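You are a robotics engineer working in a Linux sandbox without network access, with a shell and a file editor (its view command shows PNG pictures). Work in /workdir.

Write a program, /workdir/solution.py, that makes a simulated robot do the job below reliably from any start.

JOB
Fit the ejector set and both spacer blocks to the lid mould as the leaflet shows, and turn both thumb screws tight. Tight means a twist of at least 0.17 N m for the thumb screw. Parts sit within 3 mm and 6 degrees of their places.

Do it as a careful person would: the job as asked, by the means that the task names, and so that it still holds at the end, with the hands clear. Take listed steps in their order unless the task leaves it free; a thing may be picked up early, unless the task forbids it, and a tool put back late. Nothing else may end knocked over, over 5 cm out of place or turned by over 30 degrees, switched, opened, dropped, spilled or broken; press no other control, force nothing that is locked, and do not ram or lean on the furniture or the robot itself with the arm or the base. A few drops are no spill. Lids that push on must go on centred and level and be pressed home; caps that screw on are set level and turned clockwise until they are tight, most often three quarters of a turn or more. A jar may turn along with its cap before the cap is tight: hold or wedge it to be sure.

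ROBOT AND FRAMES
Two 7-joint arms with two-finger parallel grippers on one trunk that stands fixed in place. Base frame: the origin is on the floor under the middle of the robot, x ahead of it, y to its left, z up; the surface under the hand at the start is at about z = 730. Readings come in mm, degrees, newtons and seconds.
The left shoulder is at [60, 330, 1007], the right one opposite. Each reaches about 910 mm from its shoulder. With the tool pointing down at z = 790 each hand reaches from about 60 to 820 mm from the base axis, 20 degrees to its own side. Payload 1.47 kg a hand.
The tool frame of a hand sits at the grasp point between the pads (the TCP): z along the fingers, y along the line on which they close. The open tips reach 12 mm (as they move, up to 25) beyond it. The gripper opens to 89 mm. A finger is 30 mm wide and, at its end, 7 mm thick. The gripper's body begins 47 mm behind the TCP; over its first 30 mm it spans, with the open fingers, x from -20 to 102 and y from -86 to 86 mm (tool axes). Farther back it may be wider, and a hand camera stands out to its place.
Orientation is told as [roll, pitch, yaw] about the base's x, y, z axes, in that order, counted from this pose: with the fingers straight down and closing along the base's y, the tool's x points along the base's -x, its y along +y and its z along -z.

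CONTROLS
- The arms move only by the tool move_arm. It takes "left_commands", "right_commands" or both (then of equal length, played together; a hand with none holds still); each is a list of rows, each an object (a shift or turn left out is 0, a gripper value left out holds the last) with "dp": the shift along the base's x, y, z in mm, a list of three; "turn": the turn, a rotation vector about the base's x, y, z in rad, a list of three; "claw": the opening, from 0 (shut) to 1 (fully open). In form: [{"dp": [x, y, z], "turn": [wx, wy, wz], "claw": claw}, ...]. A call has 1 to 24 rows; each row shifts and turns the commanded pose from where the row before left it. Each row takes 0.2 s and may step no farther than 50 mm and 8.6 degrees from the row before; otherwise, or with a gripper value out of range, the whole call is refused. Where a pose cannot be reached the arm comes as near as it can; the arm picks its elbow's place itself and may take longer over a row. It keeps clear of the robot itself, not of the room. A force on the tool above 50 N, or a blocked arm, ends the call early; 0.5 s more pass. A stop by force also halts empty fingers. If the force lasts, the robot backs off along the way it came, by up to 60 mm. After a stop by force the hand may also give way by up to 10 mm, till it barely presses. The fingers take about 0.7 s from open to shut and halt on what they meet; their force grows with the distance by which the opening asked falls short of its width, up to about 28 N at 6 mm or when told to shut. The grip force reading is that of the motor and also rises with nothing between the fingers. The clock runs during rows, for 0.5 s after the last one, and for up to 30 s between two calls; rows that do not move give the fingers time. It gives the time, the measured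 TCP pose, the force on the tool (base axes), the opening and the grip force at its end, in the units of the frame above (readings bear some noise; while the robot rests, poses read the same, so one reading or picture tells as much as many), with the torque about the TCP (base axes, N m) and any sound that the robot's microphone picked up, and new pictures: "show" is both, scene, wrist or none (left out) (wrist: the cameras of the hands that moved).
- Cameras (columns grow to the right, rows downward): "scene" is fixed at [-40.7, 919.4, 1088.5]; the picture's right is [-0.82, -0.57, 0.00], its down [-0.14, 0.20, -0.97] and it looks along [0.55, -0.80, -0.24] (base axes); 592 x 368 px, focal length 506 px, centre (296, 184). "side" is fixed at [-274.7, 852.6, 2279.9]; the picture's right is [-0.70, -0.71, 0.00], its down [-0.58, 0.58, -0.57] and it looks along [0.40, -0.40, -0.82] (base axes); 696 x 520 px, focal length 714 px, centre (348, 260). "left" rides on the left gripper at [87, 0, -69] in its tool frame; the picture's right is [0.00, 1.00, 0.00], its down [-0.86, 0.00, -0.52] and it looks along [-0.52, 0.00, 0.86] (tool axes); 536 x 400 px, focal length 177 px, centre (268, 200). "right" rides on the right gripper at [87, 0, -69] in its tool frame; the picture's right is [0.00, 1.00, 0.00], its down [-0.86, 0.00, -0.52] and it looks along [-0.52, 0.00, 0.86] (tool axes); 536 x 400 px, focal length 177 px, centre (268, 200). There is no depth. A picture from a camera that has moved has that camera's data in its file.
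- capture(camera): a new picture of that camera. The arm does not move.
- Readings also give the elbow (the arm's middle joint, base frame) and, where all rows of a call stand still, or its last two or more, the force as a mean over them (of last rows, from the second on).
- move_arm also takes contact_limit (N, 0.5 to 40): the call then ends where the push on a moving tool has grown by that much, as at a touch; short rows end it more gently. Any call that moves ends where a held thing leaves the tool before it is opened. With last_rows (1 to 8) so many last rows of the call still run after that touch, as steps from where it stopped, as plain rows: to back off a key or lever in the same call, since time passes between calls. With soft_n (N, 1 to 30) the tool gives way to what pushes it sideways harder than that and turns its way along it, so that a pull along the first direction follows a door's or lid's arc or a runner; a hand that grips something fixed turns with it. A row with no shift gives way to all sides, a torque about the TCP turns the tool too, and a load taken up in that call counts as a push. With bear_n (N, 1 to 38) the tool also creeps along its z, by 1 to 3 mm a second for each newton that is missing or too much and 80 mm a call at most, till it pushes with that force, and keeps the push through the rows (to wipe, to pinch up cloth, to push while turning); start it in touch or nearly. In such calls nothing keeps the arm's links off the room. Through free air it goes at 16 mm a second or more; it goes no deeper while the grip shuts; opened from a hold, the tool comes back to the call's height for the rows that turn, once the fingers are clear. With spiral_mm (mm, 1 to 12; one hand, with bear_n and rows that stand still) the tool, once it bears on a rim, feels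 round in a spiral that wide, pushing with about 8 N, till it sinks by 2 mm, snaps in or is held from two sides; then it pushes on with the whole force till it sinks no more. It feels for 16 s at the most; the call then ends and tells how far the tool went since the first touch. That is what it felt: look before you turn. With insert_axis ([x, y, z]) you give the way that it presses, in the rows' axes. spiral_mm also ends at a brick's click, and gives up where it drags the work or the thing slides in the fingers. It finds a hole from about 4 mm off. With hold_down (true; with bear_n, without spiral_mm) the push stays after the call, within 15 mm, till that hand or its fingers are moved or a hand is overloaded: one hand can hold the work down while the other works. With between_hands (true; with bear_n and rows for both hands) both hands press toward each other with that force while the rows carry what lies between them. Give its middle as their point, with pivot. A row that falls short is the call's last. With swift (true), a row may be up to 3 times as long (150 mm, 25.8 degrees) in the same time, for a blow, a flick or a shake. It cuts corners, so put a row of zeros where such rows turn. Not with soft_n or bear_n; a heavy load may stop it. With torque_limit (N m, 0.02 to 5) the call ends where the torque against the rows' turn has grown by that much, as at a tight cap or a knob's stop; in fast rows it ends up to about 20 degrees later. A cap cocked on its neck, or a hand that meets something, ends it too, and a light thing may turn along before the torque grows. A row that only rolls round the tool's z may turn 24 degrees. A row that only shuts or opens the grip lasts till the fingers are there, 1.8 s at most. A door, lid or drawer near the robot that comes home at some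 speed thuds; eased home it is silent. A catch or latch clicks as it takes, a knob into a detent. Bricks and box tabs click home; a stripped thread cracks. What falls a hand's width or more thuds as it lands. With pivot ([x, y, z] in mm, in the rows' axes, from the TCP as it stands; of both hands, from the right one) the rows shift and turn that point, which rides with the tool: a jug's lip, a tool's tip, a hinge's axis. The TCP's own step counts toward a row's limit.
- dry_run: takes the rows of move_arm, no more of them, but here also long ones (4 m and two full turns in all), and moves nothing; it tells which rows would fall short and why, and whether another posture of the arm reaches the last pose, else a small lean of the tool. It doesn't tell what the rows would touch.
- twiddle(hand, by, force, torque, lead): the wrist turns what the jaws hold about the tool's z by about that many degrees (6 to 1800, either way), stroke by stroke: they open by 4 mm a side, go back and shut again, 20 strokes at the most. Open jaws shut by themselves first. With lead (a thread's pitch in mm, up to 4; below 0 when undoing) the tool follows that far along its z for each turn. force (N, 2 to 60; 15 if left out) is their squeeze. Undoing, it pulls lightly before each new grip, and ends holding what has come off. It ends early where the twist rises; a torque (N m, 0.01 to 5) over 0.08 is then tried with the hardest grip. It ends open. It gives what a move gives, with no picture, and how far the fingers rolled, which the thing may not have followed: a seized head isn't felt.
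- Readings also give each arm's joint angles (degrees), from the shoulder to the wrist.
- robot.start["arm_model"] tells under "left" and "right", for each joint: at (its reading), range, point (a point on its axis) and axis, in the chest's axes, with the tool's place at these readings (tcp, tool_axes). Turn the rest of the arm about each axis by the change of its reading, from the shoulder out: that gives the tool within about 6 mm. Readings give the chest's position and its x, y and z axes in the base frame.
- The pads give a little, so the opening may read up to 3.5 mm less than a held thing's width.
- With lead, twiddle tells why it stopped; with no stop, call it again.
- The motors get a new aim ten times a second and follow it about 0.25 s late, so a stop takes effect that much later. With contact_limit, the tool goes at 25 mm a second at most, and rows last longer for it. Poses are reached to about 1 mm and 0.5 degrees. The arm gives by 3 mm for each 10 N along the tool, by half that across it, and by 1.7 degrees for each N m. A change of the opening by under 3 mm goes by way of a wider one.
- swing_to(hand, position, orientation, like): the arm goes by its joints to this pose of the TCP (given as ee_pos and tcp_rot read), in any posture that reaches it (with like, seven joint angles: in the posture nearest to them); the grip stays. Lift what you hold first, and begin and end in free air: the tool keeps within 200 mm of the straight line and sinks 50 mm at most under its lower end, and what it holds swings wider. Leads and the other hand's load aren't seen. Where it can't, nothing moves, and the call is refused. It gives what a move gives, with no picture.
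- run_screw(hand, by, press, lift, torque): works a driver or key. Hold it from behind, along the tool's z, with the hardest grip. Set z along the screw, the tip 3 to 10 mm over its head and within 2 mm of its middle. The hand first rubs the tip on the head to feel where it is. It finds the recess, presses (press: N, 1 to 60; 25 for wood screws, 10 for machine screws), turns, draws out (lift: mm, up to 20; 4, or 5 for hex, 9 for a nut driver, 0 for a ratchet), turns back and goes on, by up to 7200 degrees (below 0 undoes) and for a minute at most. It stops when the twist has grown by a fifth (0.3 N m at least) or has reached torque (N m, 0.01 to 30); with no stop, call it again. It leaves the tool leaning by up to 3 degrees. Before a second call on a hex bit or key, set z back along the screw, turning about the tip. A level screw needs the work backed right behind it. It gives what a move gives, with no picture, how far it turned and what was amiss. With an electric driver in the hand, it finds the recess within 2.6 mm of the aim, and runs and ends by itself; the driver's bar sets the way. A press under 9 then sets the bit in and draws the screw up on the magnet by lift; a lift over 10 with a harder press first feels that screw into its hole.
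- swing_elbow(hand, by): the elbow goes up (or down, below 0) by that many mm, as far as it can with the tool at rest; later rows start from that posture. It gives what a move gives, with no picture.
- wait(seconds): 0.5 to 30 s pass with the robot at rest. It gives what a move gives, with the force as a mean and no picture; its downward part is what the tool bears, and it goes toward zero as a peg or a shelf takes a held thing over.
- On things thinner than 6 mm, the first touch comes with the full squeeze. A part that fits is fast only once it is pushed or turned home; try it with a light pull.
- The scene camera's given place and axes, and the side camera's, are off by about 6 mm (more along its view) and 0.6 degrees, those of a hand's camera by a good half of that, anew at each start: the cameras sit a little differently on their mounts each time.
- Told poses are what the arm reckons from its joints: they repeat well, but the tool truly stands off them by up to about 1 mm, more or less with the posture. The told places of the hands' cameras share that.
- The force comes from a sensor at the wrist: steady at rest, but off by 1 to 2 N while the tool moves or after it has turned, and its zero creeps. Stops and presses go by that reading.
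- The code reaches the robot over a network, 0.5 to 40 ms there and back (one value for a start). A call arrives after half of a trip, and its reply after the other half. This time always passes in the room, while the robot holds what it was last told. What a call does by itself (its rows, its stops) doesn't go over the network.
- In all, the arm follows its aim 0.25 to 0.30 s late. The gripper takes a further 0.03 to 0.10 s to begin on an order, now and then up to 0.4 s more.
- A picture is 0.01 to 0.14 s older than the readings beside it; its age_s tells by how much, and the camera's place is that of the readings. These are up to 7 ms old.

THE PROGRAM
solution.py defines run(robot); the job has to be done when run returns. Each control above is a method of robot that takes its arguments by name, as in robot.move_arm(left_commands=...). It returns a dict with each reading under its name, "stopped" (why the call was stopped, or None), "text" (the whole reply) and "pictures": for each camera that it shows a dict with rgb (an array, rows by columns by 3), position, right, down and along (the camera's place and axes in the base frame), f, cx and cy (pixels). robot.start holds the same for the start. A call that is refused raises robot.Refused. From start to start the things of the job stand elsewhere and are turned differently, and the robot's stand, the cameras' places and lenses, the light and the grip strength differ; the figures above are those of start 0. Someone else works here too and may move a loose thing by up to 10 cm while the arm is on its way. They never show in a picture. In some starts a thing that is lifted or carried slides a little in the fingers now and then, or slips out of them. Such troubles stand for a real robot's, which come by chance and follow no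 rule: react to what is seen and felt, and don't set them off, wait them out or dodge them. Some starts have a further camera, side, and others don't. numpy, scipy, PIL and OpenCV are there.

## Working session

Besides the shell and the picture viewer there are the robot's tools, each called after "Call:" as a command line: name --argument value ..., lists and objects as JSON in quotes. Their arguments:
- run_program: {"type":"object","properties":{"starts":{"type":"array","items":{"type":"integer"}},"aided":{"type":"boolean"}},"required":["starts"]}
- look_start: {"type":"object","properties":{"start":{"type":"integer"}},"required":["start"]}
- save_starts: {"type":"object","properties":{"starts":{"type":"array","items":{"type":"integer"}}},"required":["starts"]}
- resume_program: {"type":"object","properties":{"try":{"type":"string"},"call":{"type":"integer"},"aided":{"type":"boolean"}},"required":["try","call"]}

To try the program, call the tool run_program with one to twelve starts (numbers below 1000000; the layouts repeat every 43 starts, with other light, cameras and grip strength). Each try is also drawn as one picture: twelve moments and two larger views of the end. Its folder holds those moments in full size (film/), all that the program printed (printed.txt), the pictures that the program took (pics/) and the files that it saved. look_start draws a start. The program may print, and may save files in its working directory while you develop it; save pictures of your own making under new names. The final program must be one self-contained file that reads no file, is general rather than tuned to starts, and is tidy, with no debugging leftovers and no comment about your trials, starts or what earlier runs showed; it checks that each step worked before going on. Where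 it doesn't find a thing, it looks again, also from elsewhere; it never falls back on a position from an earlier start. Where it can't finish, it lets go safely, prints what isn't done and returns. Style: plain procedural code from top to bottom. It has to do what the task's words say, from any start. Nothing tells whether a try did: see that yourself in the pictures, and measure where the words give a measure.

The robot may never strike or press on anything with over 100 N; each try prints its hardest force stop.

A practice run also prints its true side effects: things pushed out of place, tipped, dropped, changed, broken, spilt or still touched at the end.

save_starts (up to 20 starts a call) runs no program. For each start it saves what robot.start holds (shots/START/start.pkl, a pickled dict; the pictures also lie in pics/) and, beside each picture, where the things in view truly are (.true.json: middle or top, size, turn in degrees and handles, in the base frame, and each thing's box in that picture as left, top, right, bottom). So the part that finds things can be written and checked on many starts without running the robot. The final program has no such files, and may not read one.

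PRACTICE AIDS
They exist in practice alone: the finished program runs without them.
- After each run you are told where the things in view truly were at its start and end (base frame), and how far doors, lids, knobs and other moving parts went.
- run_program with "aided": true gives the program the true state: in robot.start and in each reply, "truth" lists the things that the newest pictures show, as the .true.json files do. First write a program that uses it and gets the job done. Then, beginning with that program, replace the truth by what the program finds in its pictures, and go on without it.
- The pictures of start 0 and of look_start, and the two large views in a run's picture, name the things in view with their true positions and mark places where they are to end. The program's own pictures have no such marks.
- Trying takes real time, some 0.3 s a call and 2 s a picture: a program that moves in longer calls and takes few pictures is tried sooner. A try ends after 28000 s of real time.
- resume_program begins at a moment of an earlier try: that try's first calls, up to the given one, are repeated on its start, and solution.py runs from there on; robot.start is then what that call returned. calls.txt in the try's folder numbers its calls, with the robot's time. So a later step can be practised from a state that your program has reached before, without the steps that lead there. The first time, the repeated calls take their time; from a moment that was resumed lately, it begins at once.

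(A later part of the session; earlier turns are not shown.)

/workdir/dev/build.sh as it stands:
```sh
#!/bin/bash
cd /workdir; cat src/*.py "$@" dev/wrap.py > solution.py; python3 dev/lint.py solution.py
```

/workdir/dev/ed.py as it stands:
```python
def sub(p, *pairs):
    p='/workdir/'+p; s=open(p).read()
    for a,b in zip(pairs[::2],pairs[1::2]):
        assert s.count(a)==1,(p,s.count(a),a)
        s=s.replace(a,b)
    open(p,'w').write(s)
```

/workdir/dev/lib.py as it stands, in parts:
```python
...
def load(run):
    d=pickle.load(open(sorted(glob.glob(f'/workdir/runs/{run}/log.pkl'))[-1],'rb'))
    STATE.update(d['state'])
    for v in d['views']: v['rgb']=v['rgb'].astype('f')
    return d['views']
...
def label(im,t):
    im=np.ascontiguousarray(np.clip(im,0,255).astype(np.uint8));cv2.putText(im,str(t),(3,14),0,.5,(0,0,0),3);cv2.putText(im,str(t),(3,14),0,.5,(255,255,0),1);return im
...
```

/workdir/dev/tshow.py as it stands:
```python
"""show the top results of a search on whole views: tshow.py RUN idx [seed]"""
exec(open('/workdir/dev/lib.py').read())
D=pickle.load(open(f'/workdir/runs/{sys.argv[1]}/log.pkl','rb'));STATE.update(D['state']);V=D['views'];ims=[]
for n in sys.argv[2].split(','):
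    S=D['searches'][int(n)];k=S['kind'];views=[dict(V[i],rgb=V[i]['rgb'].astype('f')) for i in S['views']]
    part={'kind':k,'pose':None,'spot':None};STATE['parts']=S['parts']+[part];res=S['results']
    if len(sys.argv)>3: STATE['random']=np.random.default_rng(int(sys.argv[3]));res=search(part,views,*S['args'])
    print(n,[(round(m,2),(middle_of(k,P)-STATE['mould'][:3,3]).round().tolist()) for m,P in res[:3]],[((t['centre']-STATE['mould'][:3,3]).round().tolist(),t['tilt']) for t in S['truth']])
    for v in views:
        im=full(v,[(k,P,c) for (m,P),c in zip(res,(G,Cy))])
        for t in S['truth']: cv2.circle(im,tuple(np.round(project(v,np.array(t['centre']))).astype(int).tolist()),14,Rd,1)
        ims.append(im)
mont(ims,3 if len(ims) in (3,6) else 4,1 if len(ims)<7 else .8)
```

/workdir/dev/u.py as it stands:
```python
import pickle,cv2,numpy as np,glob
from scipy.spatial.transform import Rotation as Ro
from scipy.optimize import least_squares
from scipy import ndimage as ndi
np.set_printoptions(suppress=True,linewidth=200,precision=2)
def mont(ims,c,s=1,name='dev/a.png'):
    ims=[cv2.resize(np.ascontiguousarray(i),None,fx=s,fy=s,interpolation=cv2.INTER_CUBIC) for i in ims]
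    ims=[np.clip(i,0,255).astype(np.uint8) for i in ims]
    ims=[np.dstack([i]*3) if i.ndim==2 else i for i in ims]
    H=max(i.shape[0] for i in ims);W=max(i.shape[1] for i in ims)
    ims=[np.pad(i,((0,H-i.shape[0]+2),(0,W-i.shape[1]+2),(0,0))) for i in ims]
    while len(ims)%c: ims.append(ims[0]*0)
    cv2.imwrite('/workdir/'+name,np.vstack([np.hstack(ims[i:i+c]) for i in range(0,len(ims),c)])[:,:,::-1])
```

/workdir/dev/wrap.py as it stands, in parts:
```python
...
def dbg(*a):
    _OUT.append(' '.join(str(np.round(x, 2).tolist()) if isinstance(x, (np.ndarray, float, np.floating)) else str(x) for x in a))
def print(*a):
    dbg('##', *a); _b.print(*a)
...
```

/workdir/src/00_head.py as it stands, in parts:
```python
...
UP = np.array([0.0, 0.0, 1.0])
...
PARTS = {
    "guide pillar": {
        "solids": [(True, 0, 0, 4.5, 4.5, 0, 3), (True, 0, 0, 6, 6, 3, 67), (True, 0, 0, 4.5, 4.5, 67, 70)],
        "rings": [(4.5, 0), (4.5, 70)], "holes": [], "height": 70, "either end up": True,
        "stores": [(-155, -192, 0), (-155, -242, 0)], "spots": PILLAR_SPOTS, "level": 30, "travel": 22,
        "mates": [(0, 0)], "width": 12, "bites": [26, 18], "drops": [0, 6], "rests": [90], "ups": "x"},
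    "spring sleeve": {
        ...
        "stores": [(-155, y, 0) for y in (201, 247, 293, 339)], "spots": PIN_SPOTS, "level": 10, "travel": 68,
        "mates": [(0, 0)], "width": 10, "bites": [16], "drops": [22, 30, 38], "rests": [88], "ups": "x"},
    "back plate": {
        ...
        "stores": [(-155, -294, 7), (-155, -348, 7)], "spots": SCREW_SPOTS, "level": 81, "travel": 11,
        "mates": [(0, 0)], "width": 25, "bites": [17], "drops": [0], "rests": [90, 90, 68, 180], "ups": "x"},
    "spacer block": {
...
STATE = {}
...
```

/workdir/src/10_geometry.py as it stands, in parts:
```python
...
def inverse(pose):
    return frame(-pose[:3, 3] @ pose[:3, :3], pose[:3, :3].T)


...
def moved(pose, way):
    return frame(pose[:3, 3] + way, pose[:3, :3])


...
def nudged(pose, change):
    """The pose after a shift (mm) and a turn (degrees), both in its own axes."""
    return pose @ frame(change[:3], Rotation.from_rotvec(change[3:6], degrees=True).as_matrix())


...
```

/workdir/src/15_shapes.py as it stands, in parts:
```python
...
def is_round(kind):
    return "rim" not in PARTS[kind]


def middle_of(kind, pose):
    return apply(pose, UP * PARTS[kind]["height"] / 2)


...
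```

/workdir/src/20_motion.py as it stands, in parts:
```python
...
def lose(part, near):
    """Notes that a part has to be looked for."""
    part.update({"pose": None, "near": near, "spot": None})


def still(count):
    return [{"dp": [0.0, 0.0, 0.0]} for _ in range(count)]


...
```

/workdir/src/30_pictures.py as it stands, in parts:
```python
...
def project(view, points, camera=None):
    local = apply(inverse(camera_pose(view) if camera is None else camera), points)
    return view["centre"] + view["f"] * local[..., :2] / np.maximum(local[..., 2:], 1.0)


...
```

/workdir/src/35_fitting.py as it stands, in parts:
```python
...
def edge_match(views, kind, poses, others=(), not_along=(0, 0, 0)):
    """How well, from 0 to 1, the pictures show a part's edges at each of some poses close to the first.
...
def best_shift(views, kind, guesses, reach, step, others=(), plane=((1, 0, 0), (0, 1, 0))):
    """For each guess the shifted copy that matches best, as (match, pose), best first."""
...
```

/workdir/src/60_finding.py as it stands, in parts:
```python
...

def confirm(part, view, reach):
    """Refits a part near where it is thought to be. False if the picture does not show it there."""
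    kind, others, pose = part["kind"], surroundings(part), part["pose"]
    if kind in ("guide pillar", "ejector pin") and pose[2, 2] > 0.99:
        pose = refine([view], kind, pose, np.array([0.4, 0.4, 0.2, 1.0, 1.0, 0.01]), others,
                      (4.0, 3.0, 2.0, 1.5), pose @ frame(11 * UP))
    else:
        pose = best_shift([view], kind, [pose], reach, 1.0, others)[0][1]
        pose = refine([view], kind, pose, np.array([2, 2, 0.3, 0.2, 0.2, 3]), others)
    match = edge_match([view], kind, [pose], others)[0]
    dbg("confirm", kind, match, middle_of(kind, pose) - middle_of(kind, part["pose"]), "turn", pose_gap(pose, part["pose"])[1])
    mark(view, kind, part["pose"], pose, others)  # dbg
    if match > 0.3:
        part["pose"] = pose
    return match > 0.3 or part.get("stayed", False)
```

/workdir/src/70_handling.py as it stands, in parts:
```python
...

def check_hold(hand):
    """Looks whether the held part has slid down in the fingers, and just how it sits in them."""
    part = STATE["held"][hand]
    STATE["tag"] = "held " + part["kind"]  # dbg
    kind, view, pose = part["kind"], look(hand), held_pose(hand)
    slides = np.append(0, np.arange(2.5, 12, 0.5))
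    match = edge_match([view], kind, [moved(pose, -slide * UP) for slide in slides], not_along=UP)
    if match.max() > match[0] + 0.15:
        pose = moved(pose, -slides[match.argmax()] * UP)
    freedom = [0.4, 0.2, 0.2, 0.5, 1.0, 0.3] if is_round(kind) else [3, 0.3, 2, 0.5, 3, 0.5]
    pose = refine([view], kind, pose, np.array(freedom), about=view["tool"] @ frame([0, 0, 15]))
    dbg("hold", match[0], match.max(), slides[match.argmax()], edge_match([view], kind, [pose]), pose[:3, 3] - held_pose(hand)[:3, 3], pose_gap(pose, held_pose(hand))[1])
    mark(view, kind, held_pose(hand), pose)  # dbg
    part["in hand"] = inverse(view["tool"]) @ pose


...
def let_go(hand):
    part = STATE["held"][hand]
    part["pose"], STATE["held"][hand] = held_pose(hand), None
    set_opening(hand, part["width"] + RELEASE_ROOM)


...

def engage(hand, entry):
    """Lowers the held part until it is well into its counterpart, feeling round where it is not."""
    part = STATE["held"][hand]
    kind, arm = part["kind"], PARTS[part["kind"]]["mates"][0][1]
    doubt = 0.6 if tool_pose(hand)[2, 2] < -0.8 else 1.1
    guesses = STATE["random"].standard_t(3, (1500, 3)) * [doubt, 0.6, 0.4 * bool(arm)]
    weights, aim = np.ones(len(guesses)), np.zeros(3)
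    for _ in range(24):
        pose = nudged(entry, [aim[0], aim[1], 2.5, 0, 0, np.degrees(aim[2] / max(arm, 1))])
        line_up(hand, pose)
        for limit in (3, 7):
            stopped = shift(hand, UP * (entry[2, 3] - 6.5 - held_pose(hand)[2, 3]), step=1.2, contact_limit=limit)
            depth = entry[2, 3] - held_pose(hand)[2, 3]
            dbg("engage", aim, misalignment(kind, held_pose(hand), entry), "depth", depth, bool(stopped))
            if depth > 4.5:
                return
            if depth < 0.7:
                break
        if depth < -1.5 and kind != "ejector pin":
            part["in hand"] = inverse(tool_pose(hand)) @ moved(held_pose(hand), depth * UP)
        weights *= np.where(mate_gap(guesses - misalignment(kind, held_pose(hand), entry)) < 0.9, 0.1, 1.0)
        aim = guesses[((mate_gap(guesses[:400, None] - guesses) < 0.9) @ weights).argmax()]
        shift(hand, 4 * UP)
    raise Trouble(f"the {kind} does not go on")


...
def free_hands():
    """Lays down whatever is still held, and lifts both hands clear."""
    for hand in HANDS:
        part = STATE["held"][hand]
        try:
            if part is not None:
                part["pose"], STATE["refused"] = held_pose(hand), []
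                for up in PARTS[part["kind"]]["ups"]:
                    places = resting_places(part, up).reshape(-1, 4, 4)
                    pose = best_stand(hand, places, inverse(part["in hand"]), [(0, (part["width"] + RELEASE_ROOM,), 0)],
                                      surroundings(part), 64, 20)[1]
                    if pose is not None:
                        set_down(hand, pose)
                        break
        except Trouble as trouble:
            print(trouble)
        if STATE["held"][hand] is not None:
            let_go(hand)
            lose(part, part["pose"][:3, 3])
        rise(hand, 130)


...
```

View /workdir/dev/a.png

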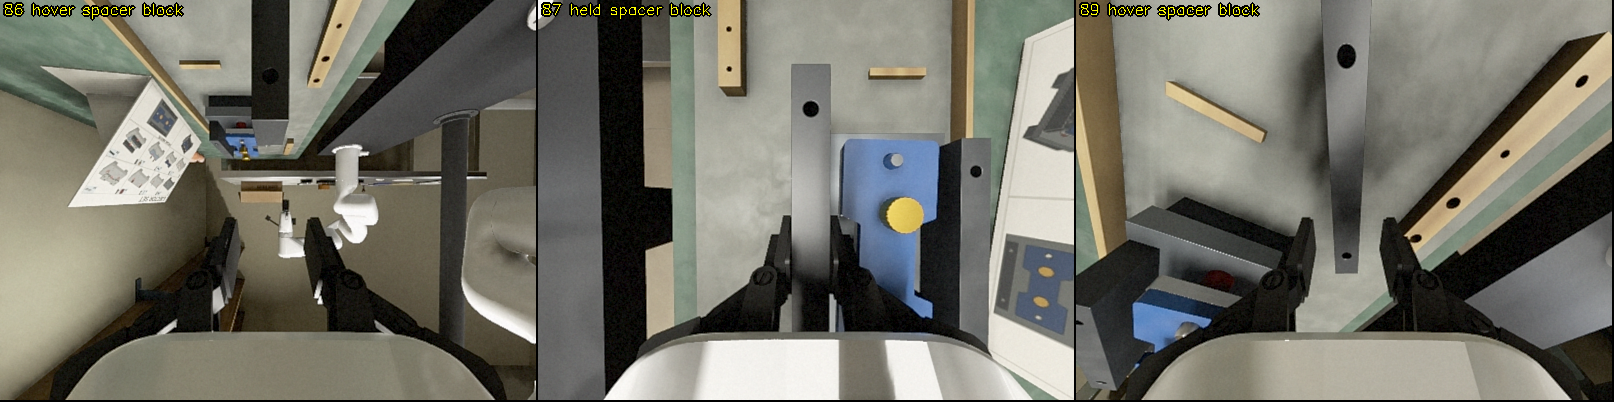

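```bash
cd /workdir && python3 - <<'EOF'
import sys;sys.path.insert(0,'dev')
from ed import sub
sub('src/00_head.py','"drops": [0, 6], "rests": [90],','"drops": [0, 6], "rests": [90, 90, 90, 0],','"rests": [88],','"rests": [88, 88, 88, 88, 0, 180],','[90, 90, 68, 180]','[90, 90, 68, 68, 0, 180]')
sub('src/70_handling.py','''        pose = moved(pose, -slides[match.argmax()] * UP)
''','''        pose = moved(pose, -slides[match.argmax()] * UP)
    if match.max() < least_match(kind) and not is_round(kind):
        swung = [nudged(view["tool"], [0, 0, 0, 0, pitch, 0]) @ part["in hand"] for pitch in range(-16, 17, 2)]
        pose = best_shift([view], kind, swung, 45, 1.5, plane=view["tool"][:3, [0, 2]].T)[0][1]
''','''    part["in hand"] = inverse(view["tool"]) @ pose
''','''    if edge_match([view], kind, [pose])[0] < 0.8 * least_match(kind):
        return False
    part["in hand"] = inverse(view["tool"]) @ pose
    return True
''','''Looks whether the held part has slid down in the fingers, and just how it sits in them."""''','''Looks how the held part sits in the fingers, where it may have slid. False if that cannot be made out."""''',
'''            check_hold(hand)
            engage(hand, entry)
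''','''            engage(hand, entry, 24 if check_hold(hand) else 5)
''','def engage(hand, entry):','def engage(hand, entry, tries):','for _ in range(24):','for _ in range(tries):',
'''        if STATE["held"][hand] is not None:
            let_go(hand)
            lose(part, part["pose"][:3, 3])
''','''        if STATE["held"][hand] is not None:
            let_go(hand)
        if part is not None and part["pose"] is not None:
            lose(part, middle_of(part["kind"], part["pose"]))
''')
sub('src/60_finding.py','''    if match > 0.3:
''','''    if match > least_match(kind):
''','return match > 0.3 or','return match > least_match(kind) or','''def confirm(part''','''def least_match(kind):
    return 0.3 if is_round(kind) else 0.5


def confirm(part''')
EOF
cat > dev/x_drop.py <<'EOF'
# practice only: lets go of parts in mid carry, to exercise the recovery
import random as _rnd, traceback as _tb0
_DROP_P = {"guide pillar": .5, "spring sleeve": .5, "pin plate": .7, "ejector pin": .4, "back plate": .7, "thumb screw": .5, "spacer block": .6}
_play = play
def play(hand, rows, **options):
    part = STATE["held"][hand]
    names = [f.name for f in _tb0.extract_stack()]
    if part is not None and "travel" in names and len(rows) > 6 and not part.get("_diced"):
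        part["_diced"] = True
        if _rnd.SystemRandom().random() < _DROP_P[part["kind"]]:
            k = _rnd.SystemRandom().randrange(len(rows))
            head, rows = rows[:max(k - 15, 0)], (rows + still(5))[max(k - 15, 0):k + 5]
            rows[-5]["claw"] = (part["width"] + 6) / 89
            rows[-3]["claw"] = 0.0
            dbg("## INJECT", part["kind"], k)
            if head: _play(hand, head, **options)
            return _play(hand, rows + still(3), **options) or "injected"
    return _play(hand, rows, **options)
EOF
dev/build.sh dev/x_drop.py
```

```text
(no output)
```

Call:
run_program --starts '[28,11,12,13,14,15]' --aided true

```text
start 28: the program ran to its end; ended at 3097 s after 1449 calls; force stops 0; side effects: none; picture: runs/013_start28/film.png
truly, at the start (base frame, mm): pin plate middle [598.0, 275.0, 756.0], turned -90.0 degrees; back plate middle [598.0, -265.0, 756.0], turned -90.0 degrees; guide pillar middle [393.0, -187.0, 777.0], turned -90.0 degrees; spring sleeve middle [406.0, 21.0, 752.0], turned 11.0 degrees; spacer block middle [347.0, 77.0, 766.0], turned -99.0 degrees; guide pillar middle [393.0, -237.0, 777.0], turned -90.0 degrees; spring sleeve middle [444.0, 185.0, 752.0], turned -103.0 degrees; spacer block middle [418.0, -448.0, 764.0], turned -159.0 degrees; ejector pin middle [393.0, 344.0, 778.0], turned -90.0 degrees; ejector pin middle [393.0, 298.0, 778.0], turned -90.0 degrees; ejector pin middle [393.0, 252.0, 778.0], turned -90.0 degrees; ejector pin middle [393.0, 206.0, 778.0], turned -90.0 degrees; thumb screw middle [393.0, -289.0, 768.0], turned -90.0 degrees; thumb screw middle [393.0, -343.0, 768.0], turned -90.0 degrees; reject base with a missing corner middle [220.0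, 710.0, 861.0], turned 98.0 degrees; marker pen middle [209.0, 930.0, 859.0], turned -15.0 degrees
truly, at the end (base frame, mm): pin plate middle [549.0, 4.0, 819.0], turned -90.0 degrees; back plate middle [549.0, 5.0, 829.0], turned -90.0 degrees; guide pillar middle [548.0, 83.0, 807.0], turned -72.0 degrees; spring sleeve middle [548.0, -73.0, 804.0], turned 6.0 degrees; spacer block middle [347.0, 77.0, 766.0], turned -99.0 degrees; guide pillar middle [548.0, -73.0, 807.0], turned -30.0 degrees; spring sleeve middle [549.0, 83.0, 804.0], turned -88.0 degrees; spacer block middle [418.0, -449.0, 763.0], turned -160.0 degrees; ejector pin middle [523.0, 52.0, 788.0], turned -124.0 degrees; ejector pin middle [523.0, -43.0, 788.0], turned -164.0 degrees; ejector pin middle [574.0, 52.0, 788.0], turned -136.0 degrees; ejector pin middle [575.0, -43.0, 788.0], turned -110.0 degrees; thumb screw middle [495.0, -94.0, 804.0], turned -31.0 degrees; thumb screw middle [393.0, -343.0, 768.0], turned -90.0 degrees; reject base with a missing corner middle [220.0, 710.0, 861.0], turned 98.0 degrees
the guide pillar left the fingers; trying again
the guide pillar left the fingers; trying again
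the spring sleeve left the fingers; trying again
the ejector pin left the fingers; trying again
the ejector pin left the fingers; trying again
the ejector pin left the fingers; trying again
the ejector pin left the fingers; trying again
the back plate left the fingers; trying again
the thumb screw left the fingers; trying again
there is no way to take the thumb screw; trying again
there is no way to take the thumb screw; trying again
there is no way to take the thumb screw; trying again
there is no way to take the thumb screw; trying again
there is no way to take the thumb screw; trying again
there is no way to take the thumb screw; trying again
there is no way to take the thumb screw; trying again
there is no way to take the thumb screw; trying again
there is no way to take the thumb screw; trying again
Stopping: a thumb screw could not be fitted. Not fitted: thumb screw, thumb screw, spacer block, spacer block.

start 11: the program ran to its end; ended at 801 s after 420 calls; force stops 0; side effects: none; picture: runs/013_start11/film.png
truly, at the start (base frame, mm): pin plate middle [498.0, 275.0, 756.0], turned -90.0 degrees; back plate middle [498.0, -265.0, 756.0], turned -90.0 degrees; guide pillar middle [293.0, -187.0, 777.0], turned -90.0 degrees; spring sleeve middle [365.0, 220.0, 752.0], turned -16.0 degrees; spacer block middle [384.0, 370.0, 766.0], turned 115.0 degrees; guide pillar middle [293.0, -237.0, 777.0], turned -90.0 degrees; spring sleeve middle [277.0, -8.0, 752.0], turned -46.0 degrees; spacer block middle [388.0, -265.0, 766.0], turned -88.0 degrees; ejector pin middle [293.0, 344.0, 778.0], turned -90.0 degrees; ejector pin middle [293.0, 298.0, 778.0], turned -90.0 degrees; ejector pin middle [293.0, 252.0, 778.0], turned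 -90.0 degrees; ejector pin middle [293.0, 206.0, 778.0], turned -90.0 degrees; thumb screw middle [293.0, -289.0, 768.0], turned -90.0 degrees; thumb screw middle [293.0, -343.0, 768.0], turned -90.0 degrees; lid mould middle [448.0, 5.0, 774.0], turned -90.0 degrees; mould kit board middle [408.0, 5.0, 748.0], turned -90.0 degrees
truly, at the end (base frame, mm): pin plate middle [563.0, 248.0, 787.0], turned -1.0 degrees; back plate middle [498.0, -265.0, 756.0], turned -90.0 degrees; guide pillar middle [448.0, 84.0, 807.0], turned -75.0 degrees; spring sleeve middle [448.0, 83.0, 804.0], turned -34.0 degrees; spacer block middle [384.0, 370.0, 766.0], turned 115.0 degrees; guide pillar middle [448.0, -73.0, 807.0], turned -75.0 degrees; spring sleeve middle [448.0, -72.0, 804.0], turned -71.0 degrees; spacer block middle [388.0, -265.0, 766.0], turned -88.0 degrees; ejector pin middle [293.0, 344.0, 778.0], turned -90.0 degrees; ejector pin middle [293.0, 298.0, 778.0], turned -90.0 degrees; ejector pin middle [293.0, 252.0, 778.0], turned -90.0 degrees; ejector pin middle [293.0, 206.0, 778.0], turned -90.0 degrees; thumb screw middle [293.0, -289.0, 768.0], turned -90.0 degrees; thumb screw middle [293.0, -343.0, 768.0], turned -90.0 degrees; reject base with a missing corner middle [120.0, 710.0, 861.0], turned 98.0 degrees
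the guide pillar left the fingers; trying again
the pin plate left the fingers; trying again
Stopping: a pin plate is nowhere to be seen. Not fitted: pin plate, ejector pin, ejector pin, ejector pin, ejector pin, back plate, thumb screw, thumb screw, spacer block, spacer block.

start 12: the program ran to its end; ended at 3840 s after 1790 calls; force stops 0; side effects: mould pin on the floor; picture: runs/013_start12/film.png
truly, at the start (base frame, mm): pin plate middle [498.0, 275.0, 756.0], turned -90.0 degrees; back plate middle [498.0, -265.0, 756.0], turned -90.0 degrees; guide pillar middle [293.0, -187.0, 777.0], turned -90.0 degrees; spring sleeve middle [333.0, -235.0, 752.0], turned 131.0 degrees; spacer block middle [336.0, 191.0, 766.0], turned 98.0 degrees; guide pillar middle [293.0, -237.0, 777.0], turned -90.0 degrees; spring sleeve middle [255.0, 129.0, 752.0], turned 179.0 degrees; spacer block middle [388.0, -265.0, 766.0], turned -88.0 degrees; ejector pin middle [293.0, 344.0, 778.0], turned -90.0 degrees; ejector pin middle [293.0, 298.0, 778.0], turned -90.0 degrees; ejector pin middle [293.0, 252.0, 778.0], turned -90.0 degrees; ejector pin middle [293.0, 206.0, 778.0], turned -90.0 degrees; thumb screw middle [293.0, -289.0, 768.0], turned -90.0 degrees; thumb screw middle [293.0, -343.0, 768.0], turned -90.0 degrees; lid mould middle [448.0, 5.0, 774.0], turned -90.0 degrees; mould kit board middle [408.0, 5.0, 748.0], turned -90.0 degrees
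truly, at the end (base frame, mm): pin plate middle [448.0, 4.0, 819.0], turned -89.0 degrees; back plate middle [498.0, -265.0, 756.0], turned -90.0 degrees; guide pillar middle [448.0, 83.0, 807.0], turned -75.0 degrees; spring sleeve middle [449.0, -73.0, 804.0], turned 143.0 degrees; spacer block middle [336.0, 191.0, 766.0], turned 98.0 degrees; guide pillar middle [448.0, -73.0, 807.0], turned -75.0 degrees; spring sleeve middle [448.0, 83.0, 804.0], turned 120.0 degrees; spacer block middle [388.0, -265.0, 766.0], turned -88.0 degrees; ejector pin middle [293.0, 344.0, 778.0], turned -90.0 degrees; ejector pin middle [293.0, 298.0, 778.0], turned -90.0 degrees; ejector pin middle [293.0, 252.0, 778.0], turned -90.0 degrees; ejector pin middle [639.0, 689.0, 4.0], turned 146.0 degrees; thumb screw middle [293.0, -289.0, 768.0], turned -90.0 degrees; thumb screw middle [293.0, -343.0, 768.0], turned -90.0 degrees
the spring sleeve left the fingers; trying again
the pin plate left the fingers; trying again
the ejector pin left the fingers; trying again
there is no way to take the ejector pin; trying again
there is no way to take the ejector pin; trying again
there is no way to take the ejector pin; trying again
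there is no way to take the ejector pin; trying again
there is no way to take the ejector pin; trying again
there is no way to take the ejector pin; trying again
there is no way to take the ejector pin; trying again
there is no way to take the ejector pin; trying again
there is no way to take the ejector pin; trying again
Stopping: a ejector pin could not be fitted. Not fitted: ejector pin, ejector pin, ejector pin, ejector pin, back plate, thumb screw, thumb screw, spacer block, spacer block.

start 13: the program ran to its end; ended at 718 s after 338 calls; force stops 0; side effects: mould spring on the floor; picture: runs/013_start13/film.png
truly, at the start (base frame, mm): pin plate middle [598.0, 225.0, 756.0], turned -90.0 degrees; back plate middle [598.0, -315.0, 756.0], turned -90.0 degrees; guide pillar middle [393.0, -237.0, 777.0], turned -90.0 degrees; spring sleeve middle [326.0, 12.0, 740.0], turned 27.0 degrees; spacer block middle [481.0, 279.0, 766.0], turned -105.0 degrees; guide pillar middle [393.0, -287.0, 777.0], turned -90.0 degrees; spring sleeve middle [313.0, 176.0, 740.0], turned 127.0 degrees; spacer block middle [386.0, -128.0, 766.0], turned 122.0 degrees; ejector pin middle [393.0, 294.0, 778.0], turned -90.0 degrees; ejector pin middle [393.0, 248.0, 778.0], turned -90.0 degrees; ejector pin middle [393.0, 202.0, 778.0], turned -90.0 degrees; ejector pin middle [393.0, 156.0, 778.0], turned -90.0 degrees; thumb screw middle [393.0, -339.0, 768.0], turned -90.0 degrees; thumb screw middle [393.0, -393.0, 768.0], turned -90.0 degrees; lid mould middle [548.0, -45.0, 774.0], turned -90.0 degrees; mould kit board middle [508.0, -45.0, 748.0], turned -90.0 degrees
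truly, at the end (base frame, mm): pin plate middle [598.0, 225.0, 756.0], turned -90.0 degrees; back plate middle [598.0, -315.0, 756.0], turned -90.0 degrees; guide pillar middle [548.0, 33.0, 807.0], turned -142.0 degrees; spring sleeve middle [265.0, 90.0, 10.0], turned -151.0 degrees; spacer block middle [481.0, 279.0, 766.0], turned -105.0 degrees; guide pillar middle [548.0, -123.0, 807.0], turned -59.0 degrees; spring sleeve middle [313.0, 176.0, 740.0], turned 127.0 degrees; spacer block middle [386.0, -128.0, 766.0], turned 122.0 degrees; ejector pin middle [393.0, 294.0, 778.0], turned -90.0 degrees; ejector pin middle [393.0, 248.0, 778.0], turned -90.0 degrees; ejector pin middle [393.0, 202.0, 778.0], turned -90.0 degrees; ejector pin middle [393.0, 156.0, 778.0], turned -90.0 degrees; thumb screw middle [393.0, -339.0, 768.0], turned -90.0 degrees; thumb screw middle [393.0, -393.0, 768.0], turned -90.0 degrees
the guide pillar left the fingers; trying again
the spring sleeve left the fingers; trying again
Stopping: a spring sleeve is nowhere to be seen. Not fitted: spring sleeve, spring sleeve, pin plate, ejector pin, ejector pin, ejector pin, ejector pin, back plate, thumb screw, thumb screw, spacer block, spacer block.

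start 14: the program ran to its end; ended at 877 s after 440 calls; force stops 0; side effects: none; picture: runs/013_start14/film.png
truly, at the start (base frame, mm): pin plate middle [548.0, 175.0, 756.0], turned -90.0 degrees; back plate middle [548.0, -365.0, 756.0], turned -90.0 degrees; guide pillar middle [343.0, -287.0, 777.0], turned -90.0 degrees; spring sleeve middle [264.0, 135.0, 740.0], turned 21.0 degrees; spacer block middle [438.0, 227.0, 766.0], turned -76.0 degrees; guide pillar middle [343.0, -337.0, 777.0], turned -90.0 degrees; spring sleeve middle [340.0, -193.0, 752.0], turned 2.0 degrees; spacer block middle [444.0, -503.0, 766.0], turned -81.0 degrees; ejector pin middle [343.0, 244.0, 778.0], turned -90.0 degrees; ejector pin middle [343.0, 198.0, 778.0], turned -90.0 degrees; ejector pin middle [343.0, 152.0, 778.0], turned -90.0 degrees; ejector pin middle [343.0, 106.0, 778.0], turned -90.0 degrees; thumb screw middle [343.0, -389.0, 768.0], turned -90.0 degrees; thumb screw middle [343.0, -443.0, 768.0], turned -90.0 degrees; lid mould middle [498.0, -95.0, 774.0], turned -90.0 degrees; mould kit board middle [458.0, -95.0, 748.0], turned -90.0 degrees
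truly, at the end (base frame, mm): pin plate middle [418.0, 98.0, 747.0], turned -134.0 degrees; back plate middle [548.0, -365.0, 756.0], turned -90.0 degrees; spring sleeve middle [498.0, -173.0, 804.0], turned -22.0 degrees; spacer block middle [421.0, 280.0, 766.0], turned -75.0 degrees; guide pillar middle [498.0, -173.0, 807.0], turned -75.0 degrees; spring sleeve middle [498.0, -17.0, 804.0], turned -8.0 degrees; spacer block middle [444.0, -503.0, 766.0], turned -81.0 degrees; ejector pin middle [343.0, 244.0, 778.0], turned -90.0 degrees; ejector pin middle [343.0, 198.0, 778.0], turned -90.0 degrees; ejector pin middle [343.0, 152.0, 778.0], turned -90.0 degrees; ejector pin middle [343.0, 106.0, 778.0], turned -90.0 degrees; thumb screw middle [343.0, -389.0, 768.0], turned -90.0 degrees; thumb screw middle [343.0, -443.0, 768.0], turned -90.0 degrees; reject base with a missing corner middle [170.0, 610.0, 861.0], turned 98.0 degrees; ribbed case lid middle [20.0, 640.0, 864.0], turned -7.0 degrees; card case middle [20.0, 640.0, 861.0], turned -7.0 degrees
the spring sleeve left the fingers; trying again
the spring sleeve left the fingers; trying again
the pin plate left the fingers; trying again
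Stopping: a pin plate is nowhere to be seen. Not fitted: pin plate, ejector pin, ejector pin, ejector pin, ejector pin, back plate, thumb screw, thumb screw, spacer block, spacer block.

start 15: the program ran to its end; ended at 2200 s after 932 calls; force stops 0; side effects: none; picture: runs/013_start15/film.png
truly, at the start (base frame, mm): pin plate middle [598.0, 375.0, 756.0], turned -90.0 degrees; back plate middle [598.0, -165.0, 756.0], turned -90.0 degrees; guide pillar middle [393.0, -87.0, 777.0], turned -90.0 degrees; spring sleeve middle [603.0, -40.0, 752.0], turned -131.0 degrees; spacer block middle [482.0, 419.0, 766.0], turned -83.0 degrees; guide pillar middle [393.0, -137.0, 777.0], turned -90.0 degrees; spring sleeve middle [321.0, -33.0, 740.0], turned 142.0 degrees; spacer block middle [476.0, -227.0, 766.0], turned -71.0 degrees; ejector pin middle [393.0, 444.0, 778.0], turned -90.0 degrees; ejector pin middle [393.0, 398.0, 778.0], turned -90.0 degrees; ejector pin middle [393.0, 352.0, 778.0], turned -90.0 degrees; ejector pin middle [393.0, 306.0, 778.0], turned -90.0 degrees; thumb screw middle [393.0, -189.0, 768.0], turned -90.0 degrees; thumb screw middle [393.0, -243.0, 768.0], turned -90.0 degrees; lid mould middle [548.0, 105.0, 774.0], turned -90.0 degrees; mould kit board middle [508.0, 105.0, 748.0], turned -90.0 degrees
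truly, at the end (base frame, mm): pin plate middle [548.0, 106.0, 819.0], turned 90.0 degrees; back plate middle [548.0, 106.0, 829.0], turned -90.0 degrees; guide pillar middle [548.0, 183.0, 807.0], turned -60.0 degrees; spring sleeve middle [548.0, 183.0, 804.0], turned -115.0 degrees; spacer block middle [482.0, 419.0, 766.0], turned -83.0 degrees; guide pillar middle [548.0, 27.0, 807.0], turned -110.0 degrees; spring sleeve middle [547.0, 27.0, 804.0], turned -110.0 degrees; spacer block middle [476.0, -227.0, 766.0], turned -71.0 degrees; ejector pin middle [522.0, 154.0, 788.0], turned 104.0 degrees; ejector pin middle [522.0, 58.0, 788.0], turned -173.0 degrees; ejector pin middle [574.0, 153.0, 788.0], turned -107.0 degrees; ejector pin middle [574.0, 57.0, 788.0], turned -120.0 degrees; thumb screw middle [548.0, 144.0, 838.0], turned 21.0 degrees; thumb screw middle [477.0, -86.0, 761.0], turned 14.0 degrees; reject base with a missing corner middle [220.0, 810.0, 861.0], turned 98.0 degrees; ribbed case lid middle [70.0, 840.0, 864.0], turned -7.0 degrees
the guide pillar left the fingers; trying again
the spring sleeve left the fingers; trying again
the spring sleeve left the fingers; trying again
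the ejector pin left the fingers; trying again
the ejector pin left the fingers; trying again
the ejector pin left the fingers; trying again
there is no way to take the ejector pin; trying again
there is no way to take the ejector pin; trying again
the back plate left the fingers; trying again
the thumb screw left the fingers; trying again
the thumb screw left the fingers; trying again
there is no way to take the thumb screw; trying again
there is no way to take the thumb screw; trying again
there is no way to take the thumb screw; trying again
there is no way to take the thumb screw; trying again
there is no way to take the thumb screw; trying again
there is no way to take the thumb screw; trying again
there is no way to take the thumb screw; trying again
there is no way to take the thumb screw; trying again
there is no way to take the thumb screw; trying again
Stopping: a thumb screw could not be fitted. Not fitted: thumb screw, spacer block, spacer block.
```

```bash
cd /workdir && cat > dev/where.py <<'EOF'
"""crops of a lost part around its true place after call N: where.py RUN:kindword:call ..."""
exec(open('/workdir/dev/lib.py').read())
ims=[]
for a in sys.argv[1:]:
    r,n=a.split(':');D=pickle.load(open(f'/workdir/runs/{r}/log.pkl','rb'));STATE.update(D['state']);V=D['views'];S=D['searches'][int(n)]
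    known=[middle_of(p['kind'],p['pose']) for p in S['parts'] if p['kind']==S['kind'] and p['pose'] is not None]
    T=[t for t in S['truth'] if all(np.linalg.norm(k-t['centre'])>4 for k in known)]
    print(a,S['kind'],[((t['centre']-STATE['mould'][:3,3]).round().tolist(),t['tilt']) for t in T])
    for i in S['views'][:3]:
        v=V[i];c=project(v,np.array(T[0]['centre'] if T else middle_of(S['kind'],S['results'][0][1])));R=50 if is_round(S['kind']) else 130
        im=cv2.warpAffine(v['rgb'],np.array([[130/R,0,130-c[0]*130/R],[0,130/R,130-c[1]*130/R]]),(260,260),flags=cv2.INTER_CUBIC)
        ims.append(label(255*(im/255)**.7,a[4:]))
mont(ims,6)
EOF
for s in 28 11 12 13 14 15; do echo == $s; grep -E "^(search|## [^I])" runs/013_start$s/log.txt | awk '/^##/{printf "\n%s %s %s:",$3,$4,$5;n=0;next}{if(n++<3)printf " [%s %s %s%s%s]",$2,$6,$(NF-2),$(NF-1),$NF}' | tail -n +2| awk '/^is no/{if(c++)next} !/^is no/{c=0} 1' | sed 's/\.0//g'; done
```

```text
== 28
guide pillar left: [8 0.75/1/1 [-42,7,87]] [9 0.55/1/1 [-43,7,87]]
guide pillar left: [10 0.66/1/-0 [-25,-83,58]] [11 0.59/1/-0 [-25,-83,58]]
spring sleeve left: [12 0.73/0/1 [-123,2,10]] [13 0.71/0/1 [-123,3,10]]
ejector pin left: [14 0.43/1/0 [-51,58,56]] [15 0.51/1/0 [-52,58,56]]
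ejector pin left: [16 0.52/1/0 [-104,186,4]] [17 0.54/0/0 [-104,186,4]]
ejector pin left: [18 0.51/1/0 [-100,181,4]] [19 0.53/1/0 [-101,182,4]]
ejector pin left: [20 0.45/0/1 [-155,294,36]] [21 0.45/0/1 [-155,294,36]] [22 0.47/0/1 [-155,294,36]]
back plate left: [31 0.69/0/1 [51,-270,14]] [32 0.67/0/1 [51,-270,14]]
thumb screw left: [33 0.44/2/0.4 [-53,-100,61]] [34 0.49/2/0.4 [-53,-100,61]] [35 0.46/2/0.4 [-53,-100,61]]
is no way: [40 0.46/2/0.4 [-53,-100,61]] [41 0.49/1/0.4 [-53,-100,62]] [42 0.39/2/0.4 [-52,-100,61]]
a thumb screw:
== 11
guide pillar left: [8 0.56/1/1 [-141,-164,35]] [9 0.60/1/1 [-140,-163,35]]
pin plate left: [10 0.60/482/0.8 [-165,-150,49]] [11 0.11/515/1 [-187,-174,26]] [12 0.13/488/1 [-184,-142,23]]
a pin plate:
== 12
spring sleeve left: [8 0.52/0/1 [-131,108,10]] [9 0.66/0/1 [-131,109,10]]
pin plate left: [10 0.68/328/0.8 [-157,-76,52]] [11 09/353/1 [-182,-91,23]] [12 0.10/285/0.8 [-170,-12,56]]
ejector pin left: [16 0.44/301/0 [84,66,4]] [17 0.42/316/0 [84,42,4]] [18 0.45/364/0 [84,-26,3]]
is no way: [28 0.48/302/0 [84,64,4]] [29 0.43/309/0 [84,52,4]] [30 0.44/334/0 [84,14,4]]
a ejector pin:
== 13
guide pillar left: [8 0.64/0/0 [-49,64,58]] [9 0.51/0/0 [-49,64,58]]
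spring sleeve left: [10 0.32/307/0.8 [7,65,105]] [11 0.10/287/0.5 [12,91,68]] [12 0.12/245/0 [-5,136,12]]
a spring sleeve:
== 14
spring sleeve left: [8 0.72/1/1 [-130,-65,10]] [9 0.79/1/1 [-130,-65,10]]
spring sleeve left: [10 0.69/0/1 [-198,182,10]] [11 0.71/1/1 [-198,182,10]]
pin plate left: [12 0.48/107/0.8 [-162,145,53]] [13 0.25/130/0.6 [-186,157,71]] [14 0.29/132/0.5 [-190,204,76]]
a pin plate:
== 15
guide pillar left: [8 0.65/1/1 [-108,-191,35]] [9 0.61/1/1 [-108,-191,35]]
spring sleeve left: [10 0.76/0/1 [36,-74,62]] [11 0.76/0/1 [36,-74,62]]
spring sleeve left: [12 0.68/0/1 [-66,-96,61]] [13 0.69/1/1 [-66,-96,62]]
ejector pin left: [14 0.57/0/0 [-131,79,4]] [15 0.52/0/0 [-131,80,4]]
ejector pin left: [16 0.53/1/0 [-191,169,3]] [17 0.48/1/0 [-192,167,3]] [18 0.51/1/0 [-191,168,3]]
ejector pin left: [19 0.60/1/0 [-161,119,4]] [20 0.56/1/0 [-161,118,3]]
is no way: [21 0.58/1/0 [-160,118,4]] [22 0.56/1/0 [-161,118,3]]
back plate left: [25 0.70/0/1 [50,-269,14]] [26 0.69/1/1 [50,-268,14]]
thumb screw left: [27 0.29/4/0.4 [-87,-146,9]] [28 0.53/1/0 [-87,-146,12]]
thumb screw left: [29 0.57/0/-1 [-71,-191,19]] [30 0.57/0/-1 [-71,-192,19]]
is no way: [31 0.60/0/-1 [-71,-191,19]] [32 0.57/0/-1 [-71,-191,19]]
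a thumb screw:
```

```bash
cd /workdir && python3 dev/where.py 013_start28:34 013_start11:10 013_start14:12 013_start15:30 013_start15:22 013_start28:21; cp dev/a.png dev/b.png; python3 dev/tshow.py 013_start12 10,28
```

```text
013_start28:34 thumb screw [([-53.0, -98.0, 62.0], 67)]
013_start11:10 pin plate [([115.0, 243.0, 46.0], 90)]
013_start14:12 pin plate [([-80.0, 194.0, 5.0], 0)]
013_start15:30 thumb screw [([-72.0, -191.0, 19.0], 180)]
013_start15:22 ejector pin [([-162.0, 119.0, 4.0], 88)]
013_start28:21 ejector pin [([-155.0, 294.0, 36.0], 0)]
10 [(np.float64(0.68), [-157.0, -76.0, 52.0]), (np.float64(0.59), [-160.0, -30.0, 49.0]), (np.float64(0.5), [-160.0, -29.0, 48.0])] [([19.0, 200.0, 32.0], 17)]
28 [(np.float64(0.48), [84.0, 64.0, 4.0]), (np.float64(0.48), [84.0, 38.0, 4.0]), (np.float64(0.47), [84.0, 13.0, 4.0])] [([-155.0, 339.0, 36.0], 0), ([-155.0, 293.0, 36.0], 0), ([-155.0, 247.0, 36.0], 0), ([191.0, 684.0, -738.0], 88)]
```

View /workdir/dev/b.png

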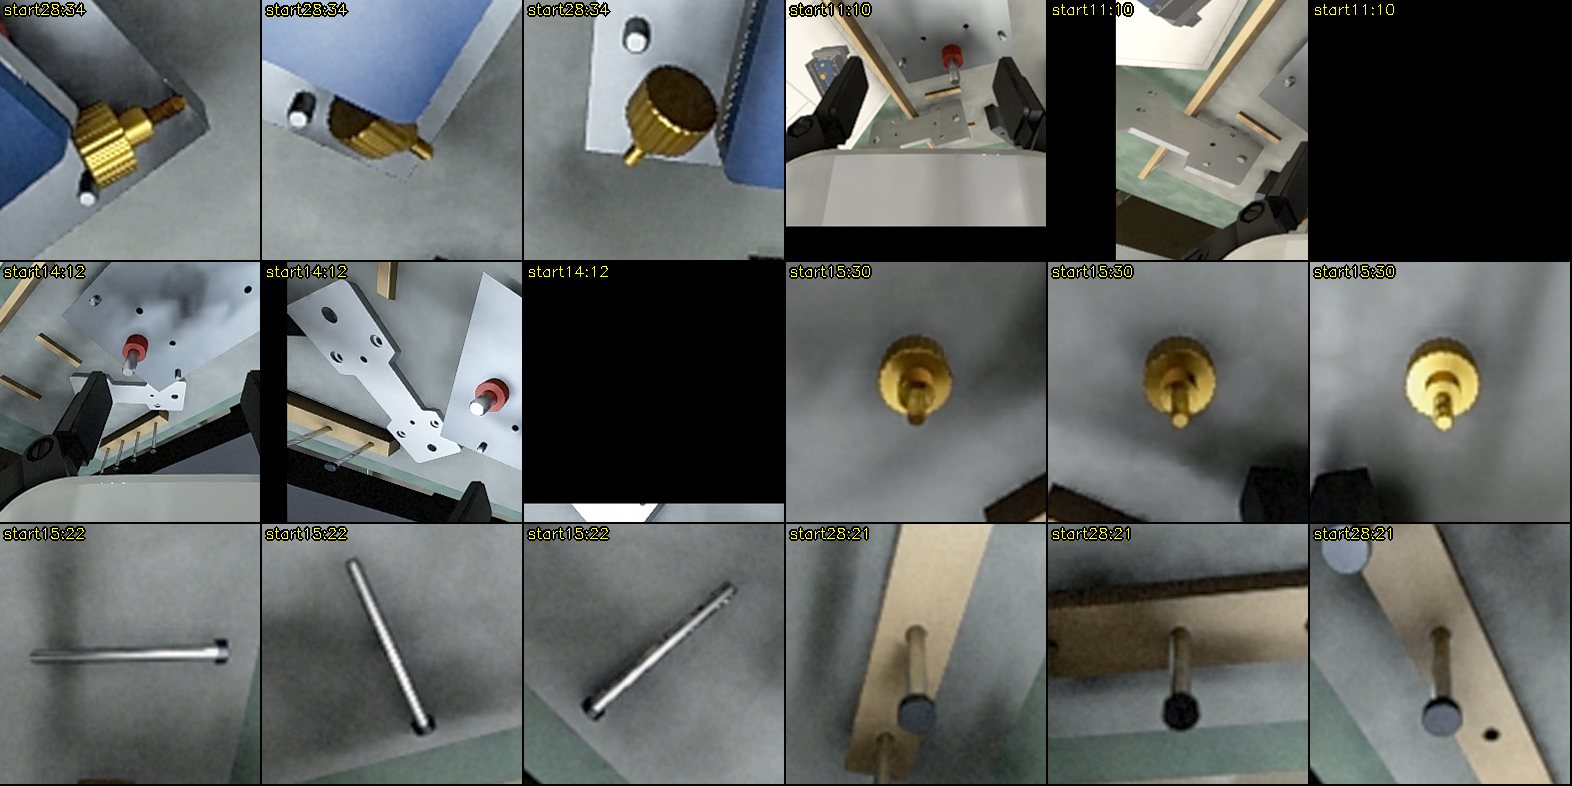

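View /workdir/dev/a.png

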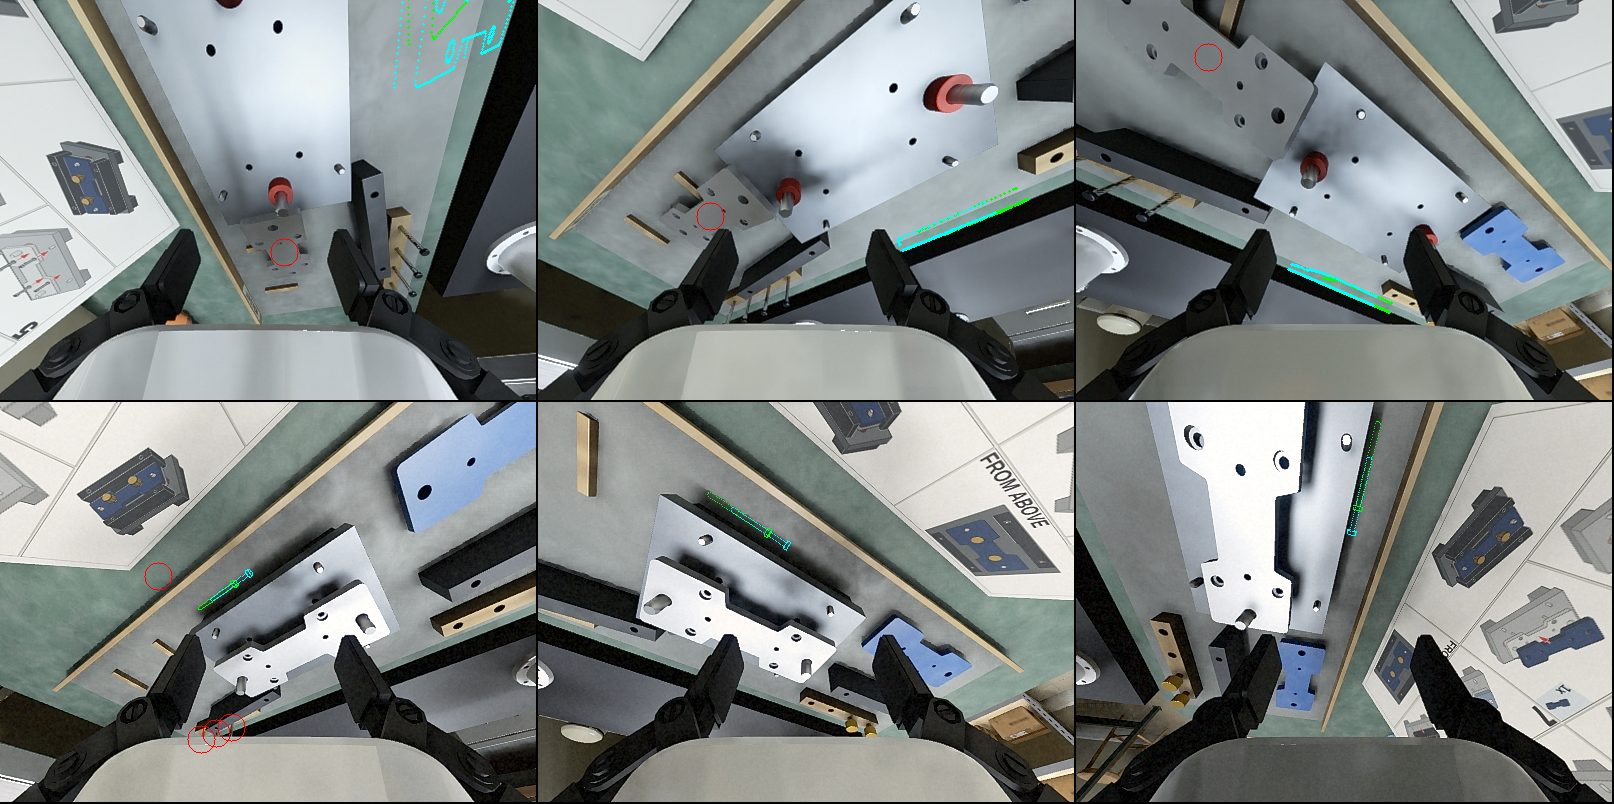

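```bash
cd /workdir && cat > dev/tmoved.py <<'EOF'
exec(open('/workdir/dev/lib.py').read())
for d in sorted(sum([glob.glob(f'/workdir/runs/{p}_start*/log.pkl') for p in sys.argv[1:]],[])):
    D=pickle.load(open(d,'rb'));last={}
    for i,v in enumerate(D['views']):
        tr=v['truth'] or [];tr=tr['things'] if isinstance(tr,dict) else tr
        if i==0 and d.endswith('010_start10/log.pkl'): print(tr[0])
        for k in PARTS:
            T=[t for t in tr if t['name']==k]
            if len(T)<len(PARTS[k]['spots']): continue
            for j,t in enumerate(T):
                c=np.array(t['centre'])
                if (k,j) in last and np.linalg.norm(c-last[k,j][0])>4 and abs(c[2]-last[k,j][0][2])<1 and 'find' not in v['stack']:
                    print(d.split('/')[3],k,'views',last[k,j][1],i,v['tag'],last[k,j][0],c)
                last[k,j]=(c,i)
EOF
python3 dev/tmoved.py 010 011 012 013
```

```text
{'name': 'pin plate', 'centre': [498.0, 275.0, 756.0], 'size': [190.0, 74.0, 10.0], 'yaw': -90.0, 'tilt': 0, 'foot_top_z': [751.0, 761.0]}
010_start7 spring sleeve views 50 51 hover spring sleeve [384. -56. 752.] [ 374. -138.  752.]
012_start37 spring sleeve views 43 44 hover spring sleeve [370. 104. 752.] [332. 140. 752.]
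```

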